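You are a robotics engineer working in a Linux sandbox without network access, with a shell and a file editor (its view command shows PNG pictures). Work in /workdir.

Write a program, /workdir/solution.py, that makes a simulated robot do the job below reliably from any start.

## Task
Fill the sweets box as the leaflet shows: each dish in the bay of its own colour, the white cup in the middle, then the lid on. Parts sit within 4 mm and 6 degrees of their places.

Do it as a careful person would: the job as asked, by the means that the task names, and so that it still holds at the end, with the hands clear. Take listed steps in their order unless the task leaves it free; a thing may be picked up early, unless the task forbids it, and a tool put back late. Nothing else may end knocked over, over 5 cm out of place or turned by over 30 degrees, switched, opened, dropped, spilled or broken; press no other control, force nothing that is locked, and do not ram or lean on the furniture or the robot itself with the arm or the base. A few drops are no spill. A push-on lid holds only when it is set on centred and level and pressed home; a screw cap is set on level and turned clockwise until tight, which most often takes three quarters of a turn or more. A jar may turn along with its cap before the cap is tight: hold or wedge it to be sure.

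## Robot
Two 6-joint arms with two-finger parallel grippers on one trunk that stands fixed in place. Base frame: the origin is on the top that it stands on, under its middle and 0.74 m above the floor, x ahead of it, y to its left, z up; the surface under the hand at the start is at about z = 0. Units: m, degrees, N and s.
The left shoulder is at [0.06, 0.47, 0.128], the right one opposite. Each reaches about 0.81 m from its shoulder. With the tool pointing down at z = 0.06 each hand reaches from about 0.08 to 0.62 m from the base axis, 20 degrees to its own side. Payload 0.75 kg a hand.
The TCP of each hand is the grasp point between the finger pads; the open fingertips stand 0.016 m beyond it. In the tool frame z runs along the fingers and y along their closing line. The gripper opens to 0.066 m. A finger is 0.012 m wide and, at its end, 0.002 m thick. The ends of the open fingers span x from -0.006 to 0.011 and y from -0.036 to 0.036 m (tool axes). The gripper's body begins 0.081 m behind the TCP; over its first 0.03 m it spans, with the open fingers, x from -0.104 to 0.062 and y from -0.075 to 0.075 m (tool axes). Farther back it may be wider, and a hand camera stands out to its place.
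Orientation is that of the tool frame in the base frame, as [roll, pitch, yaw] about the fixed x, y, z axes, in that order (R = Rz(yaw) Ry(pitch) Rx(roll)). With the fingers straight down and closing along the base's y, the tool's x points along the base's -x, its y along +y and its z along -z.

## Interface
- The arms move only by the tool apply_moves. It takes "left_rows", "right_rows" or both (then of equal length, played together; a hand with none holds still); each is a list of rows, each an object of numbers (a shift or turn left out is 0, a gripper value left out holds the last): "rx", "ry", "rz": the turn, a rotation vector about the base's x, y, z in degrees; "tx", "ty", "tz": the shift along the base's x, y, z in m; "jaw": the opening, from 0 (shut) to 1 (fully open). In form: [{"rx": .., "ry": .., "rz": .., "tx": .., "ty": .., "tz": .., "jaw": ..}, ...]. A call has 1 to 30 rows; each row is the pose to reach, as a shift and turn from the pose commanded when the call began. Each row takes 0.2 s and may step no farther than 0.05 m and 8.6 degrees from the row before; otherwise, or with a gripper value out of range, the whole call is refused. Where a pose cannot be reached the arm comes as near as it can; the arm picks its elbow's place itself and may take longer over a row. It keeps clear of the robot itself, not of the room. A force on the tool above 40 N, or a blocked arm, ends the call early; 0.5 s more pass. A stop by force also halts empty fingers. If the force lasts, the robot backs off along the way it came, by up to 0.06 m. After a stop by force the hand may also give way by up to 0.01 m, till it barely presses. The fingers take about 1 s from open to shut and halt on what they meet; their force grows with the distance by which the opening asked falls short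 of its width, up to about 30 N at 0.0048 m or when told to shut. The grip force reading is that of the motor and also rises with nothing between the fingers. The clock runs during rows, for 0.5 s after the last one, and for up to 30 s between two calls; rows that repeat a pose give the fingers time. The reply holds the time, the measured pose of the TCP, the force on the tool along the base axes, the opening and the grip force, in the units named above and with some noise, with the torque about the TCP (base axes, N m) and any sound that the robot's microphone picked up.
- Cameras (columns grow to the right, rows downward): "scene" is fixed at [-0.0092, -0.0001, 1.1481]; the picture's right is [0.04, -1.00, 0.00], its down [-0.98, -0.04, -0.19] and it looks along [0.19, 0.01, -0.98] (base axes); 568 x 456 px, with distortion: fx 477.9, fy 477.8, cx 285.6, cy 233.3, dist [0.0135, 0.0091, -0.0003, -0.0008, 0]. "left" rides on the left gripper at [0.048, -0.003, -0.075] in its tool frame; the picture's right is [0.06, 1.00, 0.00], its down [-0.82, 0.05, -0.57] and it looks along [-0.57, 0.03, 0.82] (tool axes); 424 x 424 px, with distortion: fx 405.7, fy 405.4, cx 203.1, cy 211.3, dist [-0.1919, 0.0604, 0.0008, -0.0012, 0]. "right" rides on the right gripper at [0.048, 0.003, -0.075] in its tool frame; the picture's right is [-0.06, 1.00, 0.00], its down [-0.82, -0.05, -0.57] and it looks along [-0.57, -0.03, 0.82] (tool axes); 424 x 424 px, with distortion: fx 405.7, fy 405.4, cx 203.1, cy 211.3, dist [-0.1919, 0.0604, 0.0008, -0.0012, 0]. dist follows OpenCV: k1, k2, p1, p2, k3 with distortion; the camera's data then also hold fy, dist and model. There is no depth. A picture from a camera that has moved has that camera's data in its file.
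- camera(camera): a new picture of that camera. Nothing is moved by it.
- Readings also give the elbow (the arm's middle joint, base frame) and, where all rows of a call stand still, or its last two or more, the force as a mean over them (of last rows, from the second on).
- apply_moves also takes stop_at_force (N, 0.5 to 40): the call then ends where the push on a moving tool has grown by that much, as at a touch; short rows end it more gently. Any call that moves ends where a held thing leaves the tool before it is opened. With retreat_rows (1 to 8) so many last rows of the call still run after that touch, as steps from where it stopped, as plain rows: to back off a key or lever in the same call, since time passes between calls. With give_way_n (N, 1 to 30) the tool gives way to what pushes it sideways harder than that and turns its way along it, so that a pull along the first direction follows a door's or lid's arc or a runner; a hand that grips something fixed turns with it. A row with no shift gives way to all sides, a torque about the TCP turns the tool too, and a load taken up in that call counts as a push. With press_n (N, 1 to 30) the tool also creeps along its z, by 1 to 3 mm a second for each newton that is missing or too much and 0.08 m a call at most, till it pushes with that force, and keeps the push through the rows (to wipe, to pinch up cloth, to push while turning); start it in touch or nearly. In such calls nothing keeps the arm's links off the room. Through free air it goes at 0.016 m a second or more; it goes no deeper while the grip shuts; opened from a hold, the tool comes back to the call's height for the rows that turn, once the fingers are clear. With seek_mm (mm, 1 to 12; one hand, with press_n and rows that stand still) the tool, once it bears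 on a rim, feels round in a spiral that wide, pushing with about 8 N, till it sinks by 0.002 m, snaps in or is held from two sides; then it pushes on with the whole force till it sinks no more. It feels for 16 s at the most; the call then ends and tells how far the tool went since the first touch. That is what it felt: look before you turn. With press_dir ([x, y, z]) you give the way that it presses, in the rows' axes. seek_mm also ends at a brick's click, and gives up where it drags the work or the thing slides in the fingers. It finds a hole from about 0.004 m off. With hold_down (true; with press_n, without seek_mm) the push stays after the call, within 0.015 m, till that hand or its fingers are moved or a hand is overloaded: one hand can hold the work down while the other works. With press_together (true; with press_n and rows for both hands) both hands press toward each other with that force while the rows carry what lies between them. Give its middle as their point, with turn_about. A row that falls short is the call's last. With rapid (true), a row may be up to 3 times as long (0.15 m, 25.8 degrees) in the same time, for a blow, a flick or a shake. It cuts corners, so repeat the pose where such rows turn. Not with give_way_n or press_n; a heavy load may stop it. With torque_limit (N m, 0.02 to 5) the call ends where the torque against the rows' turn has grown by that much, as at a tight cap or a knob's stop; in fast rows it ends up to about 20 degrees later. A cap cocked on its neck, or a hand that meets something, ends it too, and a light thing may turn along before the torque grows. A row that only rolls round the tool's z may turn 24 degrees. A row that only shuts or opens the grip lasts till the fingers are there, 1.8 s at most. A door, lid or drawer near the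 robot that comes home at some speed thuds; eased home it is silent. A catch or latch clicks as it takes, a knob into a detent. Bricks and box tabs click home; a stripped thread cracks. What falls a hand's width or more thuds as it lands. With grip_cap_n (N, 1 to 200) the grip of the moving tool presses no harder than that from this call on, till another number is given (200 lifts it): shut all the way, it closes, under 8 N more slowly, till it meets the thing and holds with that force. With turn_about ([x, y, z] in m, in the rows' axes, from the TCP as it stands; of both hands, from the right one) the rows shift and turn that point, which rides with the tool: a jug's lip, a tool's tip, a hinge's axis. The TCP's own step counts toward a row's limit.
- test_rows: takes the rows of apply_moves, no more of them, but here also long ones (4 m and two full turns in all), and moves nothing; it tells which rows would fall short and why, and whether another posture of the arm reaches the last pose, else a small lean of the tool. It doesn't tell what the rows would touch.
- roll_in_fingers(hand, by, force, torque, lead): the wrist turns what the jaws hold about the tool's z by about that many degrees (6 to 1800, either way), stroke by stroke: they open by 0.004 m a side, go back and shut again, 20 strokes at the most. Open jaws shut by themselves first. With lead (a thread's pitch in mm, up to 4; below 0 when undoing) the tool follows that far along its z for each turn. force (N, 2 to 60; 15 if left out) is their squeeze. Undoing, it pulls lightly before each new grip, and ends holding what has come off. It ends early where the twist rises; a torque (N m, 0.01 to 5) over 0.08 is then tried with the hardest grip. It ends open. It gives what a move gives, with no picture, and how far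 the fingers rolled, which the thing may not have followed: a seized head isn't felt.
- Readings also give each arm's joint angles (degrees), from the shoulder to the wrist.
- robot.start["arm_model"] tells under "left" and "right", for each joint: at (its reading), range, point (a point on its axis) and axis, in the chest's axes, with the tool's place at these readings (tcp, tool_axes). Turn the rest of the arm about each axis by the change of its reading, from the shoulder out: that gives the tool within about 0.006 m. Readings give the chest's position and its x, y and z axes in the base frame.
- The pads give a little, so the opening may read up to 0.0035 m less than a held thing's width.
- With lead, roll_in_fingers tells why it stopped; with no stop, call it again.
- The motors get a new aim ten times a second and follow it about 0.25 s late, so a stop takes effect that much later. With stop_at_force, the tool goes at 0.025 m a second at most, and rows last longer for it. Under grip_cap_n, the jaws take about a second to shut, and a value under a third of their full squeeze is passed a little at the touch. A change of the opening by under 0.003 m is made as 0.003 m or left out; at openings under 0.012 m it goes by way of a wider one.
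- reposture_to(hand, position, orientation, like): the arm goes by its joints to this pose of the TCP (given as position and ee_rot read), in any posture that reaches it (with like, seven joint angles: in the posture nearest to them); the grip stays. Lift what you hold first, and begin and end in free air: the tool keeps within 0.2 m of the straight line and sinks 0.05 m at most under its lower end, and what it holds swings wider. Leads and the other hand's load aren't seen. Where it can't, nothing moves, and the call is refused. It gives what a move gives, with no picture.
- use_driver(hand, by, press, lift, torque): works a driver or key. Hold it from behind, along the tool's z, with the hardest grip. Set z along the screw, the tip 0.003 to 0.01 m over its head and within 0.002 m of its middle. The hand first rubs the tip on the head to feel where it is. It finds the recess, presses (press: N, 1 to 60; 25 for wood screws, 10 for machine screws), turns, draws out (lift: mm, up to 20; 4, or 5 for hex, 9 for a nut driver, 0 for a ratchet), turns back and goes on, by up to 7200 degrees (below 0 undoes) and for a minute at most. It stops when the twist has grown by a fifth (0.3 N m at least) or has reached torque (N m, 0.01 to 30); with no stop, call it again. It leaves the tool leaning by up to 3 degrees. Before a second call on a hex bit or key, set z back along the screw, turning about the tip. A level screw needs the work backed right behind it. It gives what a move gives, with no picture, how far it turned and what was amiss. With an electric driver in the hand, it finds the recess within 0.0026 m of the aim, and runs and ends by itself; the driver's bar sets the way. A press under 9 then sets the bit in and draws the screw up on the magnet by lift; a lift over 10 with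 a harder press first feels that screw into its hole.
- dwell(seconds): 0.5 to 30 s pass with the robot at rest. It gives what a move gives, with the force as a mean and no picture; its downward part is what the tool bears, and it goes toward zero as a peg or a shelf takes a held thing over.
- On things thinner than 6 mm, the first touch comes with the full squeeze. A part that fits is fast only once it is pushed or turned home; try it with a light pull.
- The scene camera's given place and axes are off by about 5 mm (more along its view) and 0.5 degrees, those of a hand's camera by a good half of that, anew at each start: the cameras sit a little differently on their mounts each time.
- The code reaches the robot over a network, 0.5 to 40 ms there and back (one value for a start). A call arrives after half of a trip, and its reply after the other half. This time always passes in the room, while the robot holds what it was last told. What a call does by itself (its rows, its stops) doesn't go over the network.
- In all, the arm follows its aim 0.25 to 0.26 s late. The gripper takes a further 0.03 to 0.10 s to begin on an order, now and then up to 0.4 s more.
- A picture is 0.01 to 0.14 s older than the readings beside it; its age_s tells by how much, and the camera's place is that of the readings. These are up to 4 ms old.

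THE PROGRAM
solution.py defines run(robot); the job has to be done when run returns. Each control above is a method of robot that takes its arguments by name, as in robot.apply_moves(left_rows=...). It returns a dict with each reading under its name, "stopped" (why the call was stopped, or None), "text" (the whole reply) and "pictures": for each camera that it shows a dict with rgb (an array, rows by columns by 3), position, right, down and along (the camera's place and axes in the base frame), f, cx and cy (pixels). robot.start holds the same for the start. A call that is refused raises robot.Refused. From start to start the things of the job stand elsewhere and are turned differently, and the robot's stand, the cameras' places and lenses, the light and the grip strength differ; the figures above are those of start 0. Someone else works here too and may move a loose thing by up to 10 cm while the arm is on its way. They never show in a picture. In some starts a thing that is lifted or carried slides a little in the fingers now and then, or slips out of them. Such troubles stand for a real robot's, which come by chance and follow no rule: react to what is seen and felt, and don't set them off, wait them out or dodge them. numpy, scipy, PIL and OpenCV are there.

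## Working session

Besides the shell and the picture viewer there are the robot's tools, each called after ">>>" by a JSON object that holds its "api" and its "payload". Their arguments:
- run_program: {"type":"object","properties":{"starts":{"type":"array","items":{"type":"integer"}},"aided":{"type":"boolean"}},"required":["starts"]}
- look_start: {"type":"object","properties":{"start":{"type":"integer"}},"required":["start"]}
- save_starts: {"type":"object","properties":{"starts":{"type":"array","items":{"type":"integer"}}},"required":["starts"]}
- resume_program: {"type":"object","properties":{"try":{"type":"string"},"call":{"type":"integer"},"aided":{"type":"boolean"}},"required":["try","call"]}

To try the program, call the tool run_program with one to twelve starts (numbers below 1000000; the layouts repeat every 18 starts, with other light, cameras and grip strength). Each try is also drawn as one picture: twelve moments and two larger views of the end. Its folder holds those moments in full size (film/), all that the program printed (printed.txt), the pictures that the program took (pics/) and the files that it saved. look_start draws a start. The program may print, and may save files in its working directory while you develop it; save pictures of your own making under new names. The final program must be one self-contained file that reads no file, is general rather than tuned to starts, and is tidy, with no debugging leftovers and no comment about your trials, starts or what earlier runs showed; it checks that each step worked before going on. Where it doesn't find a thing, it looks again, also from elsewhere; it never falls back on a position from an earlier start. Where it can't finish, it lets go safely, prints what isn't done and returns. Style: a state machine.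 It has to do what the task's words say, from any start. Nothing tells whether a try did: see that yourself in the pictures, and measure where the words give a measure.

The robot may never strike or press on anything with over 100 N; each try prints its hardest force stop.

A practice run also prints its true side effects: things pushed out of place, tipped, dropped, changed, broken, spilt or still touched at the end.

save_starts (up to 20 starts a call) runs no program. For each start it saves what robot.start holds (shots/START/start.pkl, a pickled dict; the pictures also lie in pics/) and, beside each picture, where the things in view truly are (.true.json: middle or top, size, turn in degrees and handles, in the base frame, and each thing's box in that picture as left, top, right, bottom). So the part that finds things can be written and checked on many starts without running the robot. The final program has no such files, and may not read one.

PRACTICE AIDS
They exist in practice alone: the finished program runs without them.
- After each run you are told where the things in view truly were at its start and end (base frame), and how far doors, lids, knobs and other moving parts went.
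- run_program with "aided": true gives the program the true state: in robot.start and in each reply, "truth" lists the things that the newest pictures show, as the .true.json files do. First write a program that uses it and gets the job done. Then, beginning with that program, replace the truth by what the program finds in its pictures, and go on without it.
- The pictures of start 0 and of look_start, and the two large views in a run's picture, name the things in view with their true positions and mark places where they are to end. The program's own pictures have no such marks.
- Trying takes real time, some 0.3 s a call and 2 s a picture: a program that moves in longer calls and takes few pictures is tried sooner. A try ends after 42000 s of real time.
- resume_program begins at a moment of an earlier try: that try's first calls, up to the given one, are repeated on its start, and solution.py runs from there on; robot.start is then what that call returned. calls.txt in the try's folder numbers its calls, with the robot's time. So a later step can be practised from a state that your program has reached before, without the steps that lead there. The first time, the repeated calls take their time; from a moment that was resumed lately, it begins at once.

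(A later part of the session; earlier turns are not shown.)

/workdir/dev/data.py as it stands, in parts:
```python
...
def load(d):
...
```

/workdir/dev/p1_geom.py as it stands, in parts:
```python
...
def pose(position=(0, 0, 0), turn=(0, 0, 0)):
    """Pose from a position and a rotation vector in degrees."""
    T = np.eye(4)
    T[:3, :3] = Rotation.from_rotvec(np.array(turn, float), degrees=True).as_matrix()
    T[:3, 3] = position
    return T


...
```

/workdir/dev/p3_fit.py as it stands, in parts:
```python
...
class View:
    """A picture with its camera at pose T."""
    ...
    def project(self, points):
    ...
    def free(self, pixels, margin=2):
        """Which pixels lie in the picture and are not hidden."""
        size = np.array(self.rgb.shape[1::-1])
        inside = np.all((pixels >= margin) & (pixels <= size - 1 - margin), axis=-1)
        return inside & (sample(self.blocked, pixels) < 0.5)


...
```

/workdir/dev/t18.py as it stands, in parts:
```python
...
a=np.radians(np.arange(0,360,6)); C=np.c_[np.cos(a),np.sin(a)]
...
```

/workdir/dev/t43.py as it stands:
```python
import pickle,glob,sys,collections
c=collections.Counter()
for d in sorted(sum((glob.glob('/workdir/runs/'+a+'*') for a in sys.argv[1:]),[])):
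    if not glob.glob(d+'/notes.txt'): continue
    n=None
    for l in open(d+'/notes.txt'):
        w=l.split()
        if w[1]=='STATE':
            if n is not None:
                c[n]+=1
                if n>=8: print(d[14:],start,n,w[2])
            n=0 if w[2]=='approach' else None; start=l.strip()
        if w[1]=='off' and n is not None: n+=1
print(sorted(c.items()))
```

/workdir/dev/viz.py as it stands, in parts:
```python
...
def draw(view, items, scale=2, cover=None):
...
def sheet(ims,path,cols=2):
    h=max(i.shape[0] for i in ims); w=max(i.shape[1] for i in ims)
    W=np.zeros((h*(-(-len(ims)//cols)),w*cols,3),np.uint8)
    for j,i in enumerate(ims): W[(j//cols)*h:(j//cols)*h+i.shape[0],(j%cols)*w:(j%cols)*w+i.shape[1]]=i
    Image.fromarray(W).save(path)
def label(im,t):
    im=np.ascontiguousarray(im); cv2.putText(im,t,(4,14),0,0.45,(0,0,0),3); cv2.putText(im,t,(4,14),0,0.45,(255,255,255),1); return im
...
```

>>> {"api": "run_program", "payload": {"starts": [37,38,39,40,41,42,43,44,45,46]}}

```text
start 37: the program ran to its end; ended at 514 s after 368 calls; force stops 0; side effects: none; picture: runs/019_start37/film.png
truly, at the start (base frame, m): lacquer sweets box middle [0.308, -0.067, 0.01], turned -89.0 degrees; candied coconut dish middle [0.275, 0.104, 0.025], turned 18.0 degrees; candied ginger dish middle [0.209, 0.286, 0.021], turned -50.0 degrees; candied kumquat dish middle [0.499, 0.204, 0.025], turned -9.0 degrees; candied lotus seed dish middle [0.359, 0.364, 0.019], turned -158.0 degrees; candied tamarind dish middle [0.35, 0.24, 0.025], turned -40.0 degrees; candied winter melon dish middle [0.174, 0.13, 0.015], turned 75.0 degrees; melon seed cup middle [0.5, -0.083, 0.022], turned 179.0 degrees; sweets box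 lid middle [0.418, -0.434, 0.049], turned -176.0 degrees; sweet dish board middle [0.375, 0.2, 0.005], turned -90.0 degrees; sweets lid board middle [0.337, -0.338, 0.005], turned -87.0 degrees; sweets box leaflet middle [0.645, -0.096, 0.133], turned -91.0 degrees
truly, at the end (base frame, m): lacquer sweets box middle [0.312, -0.07, 0.01], turned -89.0 degrees; candied coconut dish middle [0.367, -0.069, 0.021], turned -89.0 degrees; candied ginger dish middle [0.34, -0.022, 0.021], turned -29.0 degrees; candied kumquat dish middle [0.283, -0.021, 0.021], turned 31.0 degrees; candied lotus seed dish middle [0.257, -0.071, 0.021], turned 91.0 degrees; candied tamarind dish middle [0.286, -0.12, 0.021], turned 151.0 degrees; candied winter melon dish middle [0.341, -0.119, 0.021], turned -149.0 degrees; melon seed cup middle [0.313, -0.069, 0.028], turned -149.0 degrees; sweets box lid middle [0.314, -0.069, 0.046], turned -150.0 degrees; sweets lid board middle [0.337, -0.338, 0.005], turned -87.0 degrees; sweet dish board middle [0.375, 0.2, 0.005], turned -90.0 degrees
The box is filled and its lid is on.
tries [1, 1, 1, 1, 1, 2, 1, 1] t 513.6

start 38: the program ran to its end; ended at 267 s after 99 calls; force stops 0; side effects: none; picture: runs/019_start38/film.png
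truly, at the start (base frame, m): lacquer sweets box middle [0.358, -0.061, 0.01], turned -94.0 degrees; candied coconut dish middle [0.257, 0.12, 0.025], turned -80.0 degrees; candied ginger dish middle [0.215, 0.318, 0.023], turned 20.0 degrees; candied kumquat dish middle [0.445, 0.299, 0.025], turned 76.0 degrees; candied lotus seed dish middle [0.36, 0.336, 0.025], turned -94.0 degrees; candied tamarind dish middle [0.546, 0.206, 0.022], turned -178.0 degrees; candied winter melon dish middle [0.169, 0.116, 0.015], turned -85.0 degrees; melon seed cup middle [0.189, -0.36, 0.026], turned -93.0 degrees; sweets box lid middle [0.39, -0.29, 0.05], turned 1.0 degrees; sweet dish board middle [0.376, 0.206, 0.005], turned -90.0 degrees; sweets lid board middle [0.364, -0.336, 0.005], turned -86.0 degrees; sweets box leaflet middle [0.659, -0.084, 0.133], turned -91.0 degrees
truly, at the end (base frame, m): lacquer sweets box middle [0.358, -0.061, 0.01], turned -94.0 degrees; candied coconut dish middle [0.257, 0.12, 0.025], turned -80.0 degrees; candied ginger dish middle [0.215, 0.318, 0.023], turned 20.0 degrees; candied kumquat dish middle [0.445, 0.299, 0.025], turned 76.0 degrees; candied lotus seed dish middle [0.36, 0.336, 0.025], turned -94.0 degrees; candied tamarind dish middle [0.546, 0.206, 0.022], turned -178.0 degrees; candied winter melon dish middle [0.169, 0.116, 0.015], turned -85.0 degrees; melon seed cup middle [0.189, -0.36, 0.026], turned -93.0 degrees; sweets box lid middle [0.39, -0.29, 0.05], turned 1.0 degrees; sweets lid board middle [0.364, -0.336, 0.005], turned -86.0 degrees; sweet dish board middle [0.376, 0.206, 0.005], turned -90.0 degrees
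Not in place: the red dish, the blue dish, the green dish, the purple dish, the yellow dish, the pink dish, the white cup, the lid
tries [0, 0, 0, 0, 0, 0, 0, 0] t 266.6

start 39: the program ran to its end; ended at 491 s after 350 calls; force stops 0; side effects: none; picture: runs/019_start39/film.png
truly, at the start (base frame, m): lacquer sweets box middle [0.353, -0.057, 0.01], turned -92.0 degrees; candied coconut dish middle [0.2, 0.15, 0.02], turned 98.0 degrees; candied ginger dish middle [0.373, 0.256, 0.025], turned 5.0 degrees; candied kumquat dish middle [0.316, 0.141, 0.025], turned -166.0 degrees; candied lotus seed dish middle [0.474, 0.373, 0.022], turned -56.0 degrees; candied tamarind dish middle [0.29, 0.373, 0.02], turned -16.0 degrees; candied winter melon dish middle [0.167, -0.006, 0.015], turned -167.0 degrees; melon seed cup middle [0.201, -0.238, 0.027], turned 152.0 degrees; sweets box lid middle [0.425, -0.34, 0.05], turned -90.0 degrees; sweet dish board middle [0.368, 0.218, 0.005], turned -87.0 degrees; sweets lid board middle [0.375, -0.34, 0.005], turned -90.0 degrees; sweets box leaflet middle [0.65, -0.074, 0.133], turned -92.0 degrees
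truly, at the end (base frame, m): lacquer sweets box middle [0.357, -0.058, 0.01], turned -93.0 degrees; candied coconut dish middle [0.412, -0.061, 0.021], turned -93.0 degrees; candied ginger dish middle [0.388, -0.012, 0.021], turned -33.0 degrees; candied kumquat dish middle [0.333, -0.008, 0.021], turned 27.0 degrees; candied lotus seed dish middle [0.301, -0.056, 0.021], turned 87.0 degrees; candied tamarind dish middle [0.328, -0.106, 0.021], turned 147.0 degrees; candied winter melon dish middle [0.383, -0.107, 0.021], turned -153.0 degrees; melon seed cup middle [0.358, -0.057, 0.028], turned 147.0 degrees; sweets box lid middle [0.357, -0.056, 0.046], turned -93.0 degrees; sweets lid board middle [0.375, -0.34, 0.005], turned -90.0 degrees; sweet dish board middle [0.368, 0.218, 0.005], turned -87.0 degrees
The box is filled and its lid is on.
tries [1, 1, 1, 1, 1, 1, 1, 1] t 491.3

start 40: the program ran to its end; ended at 636 s after 470 calls; force stops 0; side effects: none; picture: runs/019_start40/film.png
truly, at the start (base frame, m): lacquer sweets box middle [0.327, -0.061, 0.01], turned -87.0 degrees; candied coconut dish middle [0.163, 0.008, 0.015], turned -127.0 degrees; candied ginger dish middle [0.448, 0.266, 0.025], turned 78.0 degrees; candied kumquat dish middle [0.479, 0.078, 0.023], turned 78.0 degrees; candied lotus seed dish middle [0.337, 0.312, 0.025], turned -21.0 degrees; candied tamarind dish middle [0.547, 0.285, 0.02], turned 50.0 degrees; candied winter melon dish middle [0.313, 0.138, 0.025], turned 16.0 degrees; melon seed cup middle [0.249, -0.358, 0.032], turned -118.0 degrees; sweets box lid middle [0.42, -0.331, 0.05], turned -88.0 degrees; sweet dish board middle [0.373, 0.219, 0.005], turned -90.0 degrees;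 sweets box leaflet middle [0.65, -0.064, 0.133], turned -92.0 degrees; sweets lid board middle [0.37, -0.333, 0.005], turned -88.0 degrees
truly, at the end (base frame, m): lacquer sweets box middle [0.327, -0.06, 0.01], turned -87.0 degrees; candied coconut dish middle [0.383, -0.056, 0.021], turned -87.0 degrees; candied ginger dish middle [0.352, -0.011, 0.021], turned -27.0 degrees; candied kumquat dish middle [0.296, -0.013, 0.021], turned 34.0 degrees; candied lotus seed dish middle [0.272, -0.062, 0.021], turned 93.0 degrees; candied tamarind dish middle [0.302, -0.109, 0.021], turned 153.0 degrees; candied winter melon dish middle [0.358, -0.106, 0.021], turned -147.0 degrees; melon seed cup middle [0.327, -0.06, 0.028], turned -146.0 degrees; sweets box lid middle [0.328, -0.06, 0.046], turned -87.0 degrees; sweets lid board middle [0.37, -0.333, 0.005], turned -88.0 degrees; sweet dish board middle [0.373, 0.219, 0.005], turned -90.0 degrees
The box is filled and its lid is on.
tries [1, 1, 1, 3, 2, 2, 1, 1] t 636.0

start 41: the program ran to its end; ended at 547 s after 384 calls; force stops 0; side effects: none; picture: runs/019_start41/film.png
truly, at the start (base frame, m): lacquer sweets box middle [0.276, -0.051, 0.01], turned -83.0 degrees; candied coconut dish middle [0.496, 0.258, 0.022], turned -17.0 degrees; candied ginger dish middle [0.245, 0.335, 0.025], turned -49.0 degrees; candied kumquat dish middle [0.444, -0.026, 0.015], turned -80.0 degrees; candied lotus seed dish middle [0.368, 0.206, 0.025], turned -6.0 degrees; candied tamarind dish middle [0.217, 0.219, 0.025], turned 15.0 degrees; candied winter melon dish middle [0.422, 0.403, 0.02], turned -173.0 degrees; melon seed cup middle [0.171, -0.348, 0.032], turned 70.0 degrees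; sweets box lid middle [0.349, -0.392, 0.05], turned -106.0 degrees; sweet dish board middle [0.325, 0.25, 0.005], turned -90.0 degrees; sweets box leaflet middle [0.596, -0.042, 0.133], turned -88.0 degrees; sweets lid board middle [0.312, -0.321, 0.005], turned -89.0 degrees
truly, at the end (base frame, m): lacquer sweets box middle [0.276, -0.055, 0.01], turned -82.0 degrees; candied coconut dish middle [0.332, -0.048, 0.021], turned -83.0 degrees; candied ginger dish middle [0.297, -0.004, 0.021], turned -22.0 degrees; candied kumquat dish middle [0.241, -0.009, 0.021], turned 38.0 degrees; candied lotus seed dish middle [0.22, -0.063, 0.021], turned 98.0 degrees; candied tamarind dish middle [0.254, -0.106, 0.021], turned 157.0 degrees; candied winter melon dish middle [0.311, -0.1, 0.021], turned -142.0 degrees; melon seed cup middle [0.276, -0.055, 0.028], turned 37.0 degrees; sweets box lid middle [0.277, -0.054, 0.046], turned -82.0 degrees; sweets lid board middle [0.312, -0.321, 0.005], turned -89.0 degrees; sweet dish board middle [0.325, 0.25, 0.005], turned -90.0 degrees
The box is filled and its lid is on.
tries [1, 1, 1, 1, 1, 2, 1, 1] t 547.0

start 42: the program ran to its end; ended at 539 s after 390 calls; force stops 0; side effects: none; picture: runs/019_start42/film.png
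truly, at the start (base frame, m): lacquer sweets box middle [0.316, -0.073, 0.01], turned -89.0 degrees; candied coconut dish middle [0.238, 0.098, 0.025], turned 167.0 degrees; candied ginger dish middle [0.223, 0.356, 0.02], turned 164.0 degrees; candied kumquat dish middle [0.416, 0.201, 0.025], turned -76.0 degrees; candied lotus seed dish middle [0.349, 0.337, 0.024], turned 108.0 degrees; candied tamarind dish middle [0.453, 0.345, 0.023], turned -34.0 degrees; candied winter melon dish middle [0.135, 0.075, 0.015], turned 104.0 degrees; melon seed cup middle [0.225, -0.274, 0.032], turned -20.0 degrees; sweets box lid middle [0.367, -0.353, 0.05], turned -88.0 degrees; sweet dish board middle [0.325, 0.2, 0.005], turned -90.0 degrees; sweets box leaflet middle [0.601, -0.043, 0.133], turned -90.0 degrees; sweets lid board middle [0.317, -0.354, 0.005], turned -88.0 degrees
truly, at the end (base frame, m): lacquer sweets box middle [0.319, -0.073, 0.01], turned -90.0 degrees; candied coconut dish middle [0.375, -0.074, 0.021], turned -90.0 degrees; candied ginger dish middle [0.348, -0.025, 0.021], turned -31.0 degrees; candied kumquat dish middle [0.292, -0.025, 0.021], turned 30.0 degrees; candied lotus seed dish middle [0.262, -0.072, 0.021], turned 90.0 degrees; candied tamarind dish middle [0.291, -0.123, 0.021], turned 149.0 degrees; candied winter melon dish middle [0.345, -0.121, 0.021], turned -150.0 degrees; melon seed cup middle [0.319, -0.072, 0.028], turned -31.0 degrees; sweets box lid middle [0.319, -0.071, 0.046], turned -91.0 degrees; sweets lid board middle [0.317, -0.354, 0.005], turned -88.0 degrees; sweet dish board middle [0.325, 0.2, 0.005], turned -90.0 degrees
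The box is filled and its lid is on.
tries [1, 1, 1, 1, 1, 1, 2, 1] t 538.6

start 43: the program ran to its end; ended at 583 s after 428 calls; force stops 0; side effects: none; picture: runs/019_start43/film.png
truly, at the start (base frame, m): lacquer sweets box middle [0.329, -0.06, 0.01], turned -95.0 degrees; candied coconut dish middle [0.472, 0.134, 0.025], turned -106.0 degrees; candied ginger dish middle [0.368, 0.122, 0.025], turned 61.0 degrees; candied kumquat dish middle [0.479, -0.05, 0.015], turned -82.0 degrees; candied lotus seed dish middle [0.181, 0.237, 0.019], turned -49.0 degrees; candied tamarind dish middle [0.457, 0.306, 0.025], turned 156.0 degrees; candied winter melon dish middle [0.231, 0.36, 0.021], turned 1.0 degrees; melon seed cup middle [0.162, -0.284, 0.022], turned -54.0 degrees; sweets box lid middle [0.393, -0.402, 0.05], turned 91.0 degrees; sweet dish board middle [0.368, 0.213, 0.005], turned -91.0 degrees; sweets lid board middle [0.36, -0.362, 0.005], turned -83.0 degrees; sweets box leaflet middle [0.664, -0.051, 0.133], turned -90.0 degrees
truly, at the end (base frame, m): lacquer sweets box middle [0.332, -0.063, 0.01], turned -95.0 degrees; candied coconut dish middle [0.387, -0.068, 0.021], turned -95.0 degrees; candied ginger dish middle [0.364, -0.017, 0.021], turned -35.0 degrees; candied kumquat dish middle [0.309, -0.013, 0.021], turned 25.0 degrees; candied lotus seed dish middle [0.277, -0.059, 0.021], turned 85.0 degrees; candied tamarind dish middle [0.301, -0.11, 0.021], turned 145.0 degrees; candied winter melon dish middle [0.357, -0.113, 0.021], turned -154.0 degrees; melon seed cup middle [0.333, -0.062, 0.028], turned -35.0 degrees; sweets box lid middle [0.333, -0.062, 0.046], turned 85.0 degrees;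 sweets lid board middle [0.36, -0.362, 0.005], turned -83.0 degrees; sweet dish board middle [0.368, 0.213, 0.005], turned -91.0 degrees
The box is filled and its lid is on.
tries [1, 1, 1, 1, 1, 3, 1, 1] t 582.5

start 44: the program ran to its end; ended at 580 s after 426 calls; force stops 0; side effects: none; picture: runs/019_start44/film.png
truly, at the start (base frame, m): lacquer sweets box middle [0.335, -0.07, 0.01], turned -90.0 degrees; candied coconut dish middle [0.23, 0.261, 0.025], turned 163.0 degrees; candied ginger dish middle [0.193, 0.072, 0.015], turned 84.0 degrees; candied kumquat dish middle [0.261, 0.166, 0.025], turned -174.0 degrees; candied lotus seed dish middle [0.357, 0.258, 0.025], turned 92.0 degrees; candied tamarind dish middle [0.484, 0.273, 0.025], turned 148.0 degrees; candied winter melon dish middle [0.187, -0.141, 0.015], turned 69.0 degrees; melon seed cup middle [0.196, -0.295, 0.027], turned -39.0 degrees; sweets box lid middle [0.415, -0.34, 0.05], turned -90.0 degrees; sweet dish board middle [0.37, 0.196, 0.005], turned -88.0 degrees; sweets lid board middle [0.365, -0.339, 0.005], turned -90.0 degrees; sweets box leaflet middle [0.653, -0.095, 0.133], turned -91.0 degrees
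truly, at the end (base frame, m): lacquer sweets box middle [0.335, -0.074, 0.01], turned -89.0 degrees; candied coconut dish middle [0.392, -0.074, 0.021], turned -89.0 degrees; candied ginger dish middle [0.361, -0.024, 0.021], turned -29.0 degrees; candied kumquat dish middle [0.306, -0.027, 0.021], turned 31.0 degrees; candied lotus seed dish middle [0.279, -0.076, 0.021], turned 91.0 degrees; candied tamarind dish middle [0.307, -0.124, 0.021], turned 151.0 degrees; candied winter melon dish middle [0.365, -0.122, 0.021], turned -149.0 degrees; melon seed cup middle [0.335, -0.074, 0.028], turned -89.0 degrees; sweets box lid middle [0.336, -0.073, 0.046], turned -89.0 degrees; sweets lid board middle [0.365, -0.339, 0.005], turned -90.0 degrees; sweet dish board middle [0.37, 0.196, 0.005], turned -88.0 degrees
Interrupted in step 'grip': stopped in row 6 (left hand): the held thing left the tool; the commanded pose is now the measured one
The box is filled and its lid is on.
tries [1, 1, 2, 1, 1, 2, 1, 1] t 579.6

start 45: the program ran to its end; ended at 537 s after 463 calls; force stops 0; side effects: none; picture: runs/019_start45/film.png
truly, at the start (base frame, m): lacquer sweets box middle [0.274, -0.036, 0.01], turned -87.0 degrees; candied coconut dish middle [0.272, 0.152, 0.025], turned -28.0 degrees; candied ginger dish middle [0.48, 0.352, 0.024], turned -139.0 degrees; candied kumquat dish middle [0.434, -0.013, 0.015], turned 75.0 degrees; candied lotus seed dish middle [0.35, 0.408, 0.015], turned 57.0 degrees; candied tamarind dish middle [0.121, 0.208, 0.015], turned 109.0 degrees; candied winter melon dish middle [0.185, 0.365, 0.025], turned -136.0 degrees; melon seed cup middle [0.182, -0.304, 0.032], turned -78.0 degrees; sweets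 box lid middle [0.371, -0.421, 0.05], turned 163.0 degrees; sweet dish board middle [0.325, 0.25, 0.005], turned -90.0 degrees; sweets box leaflet middle [0.6, -0.011, 0.133], turned -87.0 degrees; sweets lid board middle [0.315, -0.323, 0.005], turned -89.0 degrees
truly, at the end (base frame, m): lacquer sweets box middle [0.275, -0.036, 0.01], turned -87.0 degrees; candied coconut dish middle [0.332, -0.034, 0.021], turned -87.0 degrees; candied ginger dish middle [0.299, 0.014, 0.021], turned -28.0 degrees; candied kumquat dish middle [0.245, 0.011, 0.021], turned 33.0 degrees; candied lotus seed dish middle [0.219, -0.039, 0.021], turned 93.0 degrees; candied tamarind dish middle [0.25, -0.087, 0.021], turned 153.0 degrees; candied winter melon dish middle [0.305, -0.083, 0.021], turned -147.0 degrees; melon seed cup middle [0.274, -0.035, 0.028], turned -87.0 degrees; sweets box lid middle [0.276, -0.035, 0.046], turned -87.0 degrees; sweets lid board middle [0.315, -0.323, 0.005], turned -89.0 degrees; sweet dish board middle [0.325, 0.25, 0.005], turned -90.0 degrees
The box is filled and its lid is on.
tries [1, 1, 1, 1, 2, 2, 1, 1] t 536.8

start 46: the program ran to its end; ended at 537 s after 428 calls; force stops 0; side effects: none; picture: runs/019_start46/film.png
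truly, at the start (base frame, m): lacquer sweets box middle [0.362, -0.06, 0.01], turned -90.0 degrees; candied coconut dish middle [0.369, 0.113, 0.025], turned 151.0 degrees; candied ginger dish middle [0.233, 0.36, 0.021], turned -98.0 degrees; candied kumquat dish middle [0.202, 0.237, 0.025], turned -57.0 degrees; candied lotus seed dish middle [0.328, 0.274, 0.025], turned 94.0 degrees; candied tamarind dish middle [0.447, 0.236, 0.025], turned 137.0 degrees; candied winter melon dish middle [0.178, -0.021, 0.015], turned 113.0 degrees; melon seed cup middle [0.244, -0.397, 0.032], turned 121.0 degrees; sweets box lid middle [0.418, -0.348, 0.05], turned -88.0 degrees; sweet dish board middle [0.342, 0.213, 0.005], turned -86.0 degrees; sweets lid board middle [0.368, -0.35, 0.005], turned -88.0 degrees; sweets box leaflet middle [0.655, -0.04, 0.133], turned -88.0 degrees
truly, at the end (base frame, m): lacquer sweets box middle [0.365, -0.062, 0.01], turned -91.0 degrees; candied coconut dish middle [0.421, -0.064, 0.021], turned -90.0 degrees; candied ginger dish middle [0.393, -0.013, 0.021], turned -31.0 degrees; candied kumquat dish middle [0.338, -0.013, 0.021], turned 29.0 degrees; candied lotus seed dish middle [0.309, -0.06, 0.021], turned 89.0 degrees; candied tamarind dish middle [0.337, -0.111, 0.021], turned 149.0 degrees; candied winter melon dish middle [0.392, -0.111, 0.021], turned -150.0 degrees; melon seed cup middle [0.366, -0.063, 0.028], turned 90.0 degrees; sweets box lid middle [0.366, -0.061, 0.046], turned -91.0 degrees; sweets lid board middle [0.368, -0.35, 0.005], turned -88.0 degrees; sweet dish board middle [0.342, 0.213, 0.005], turned -86.0 degrees
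The box is filled and its lid is on.
tries [1, 2, 1, 1, 1, 1, 1, 1] t 536.7
```

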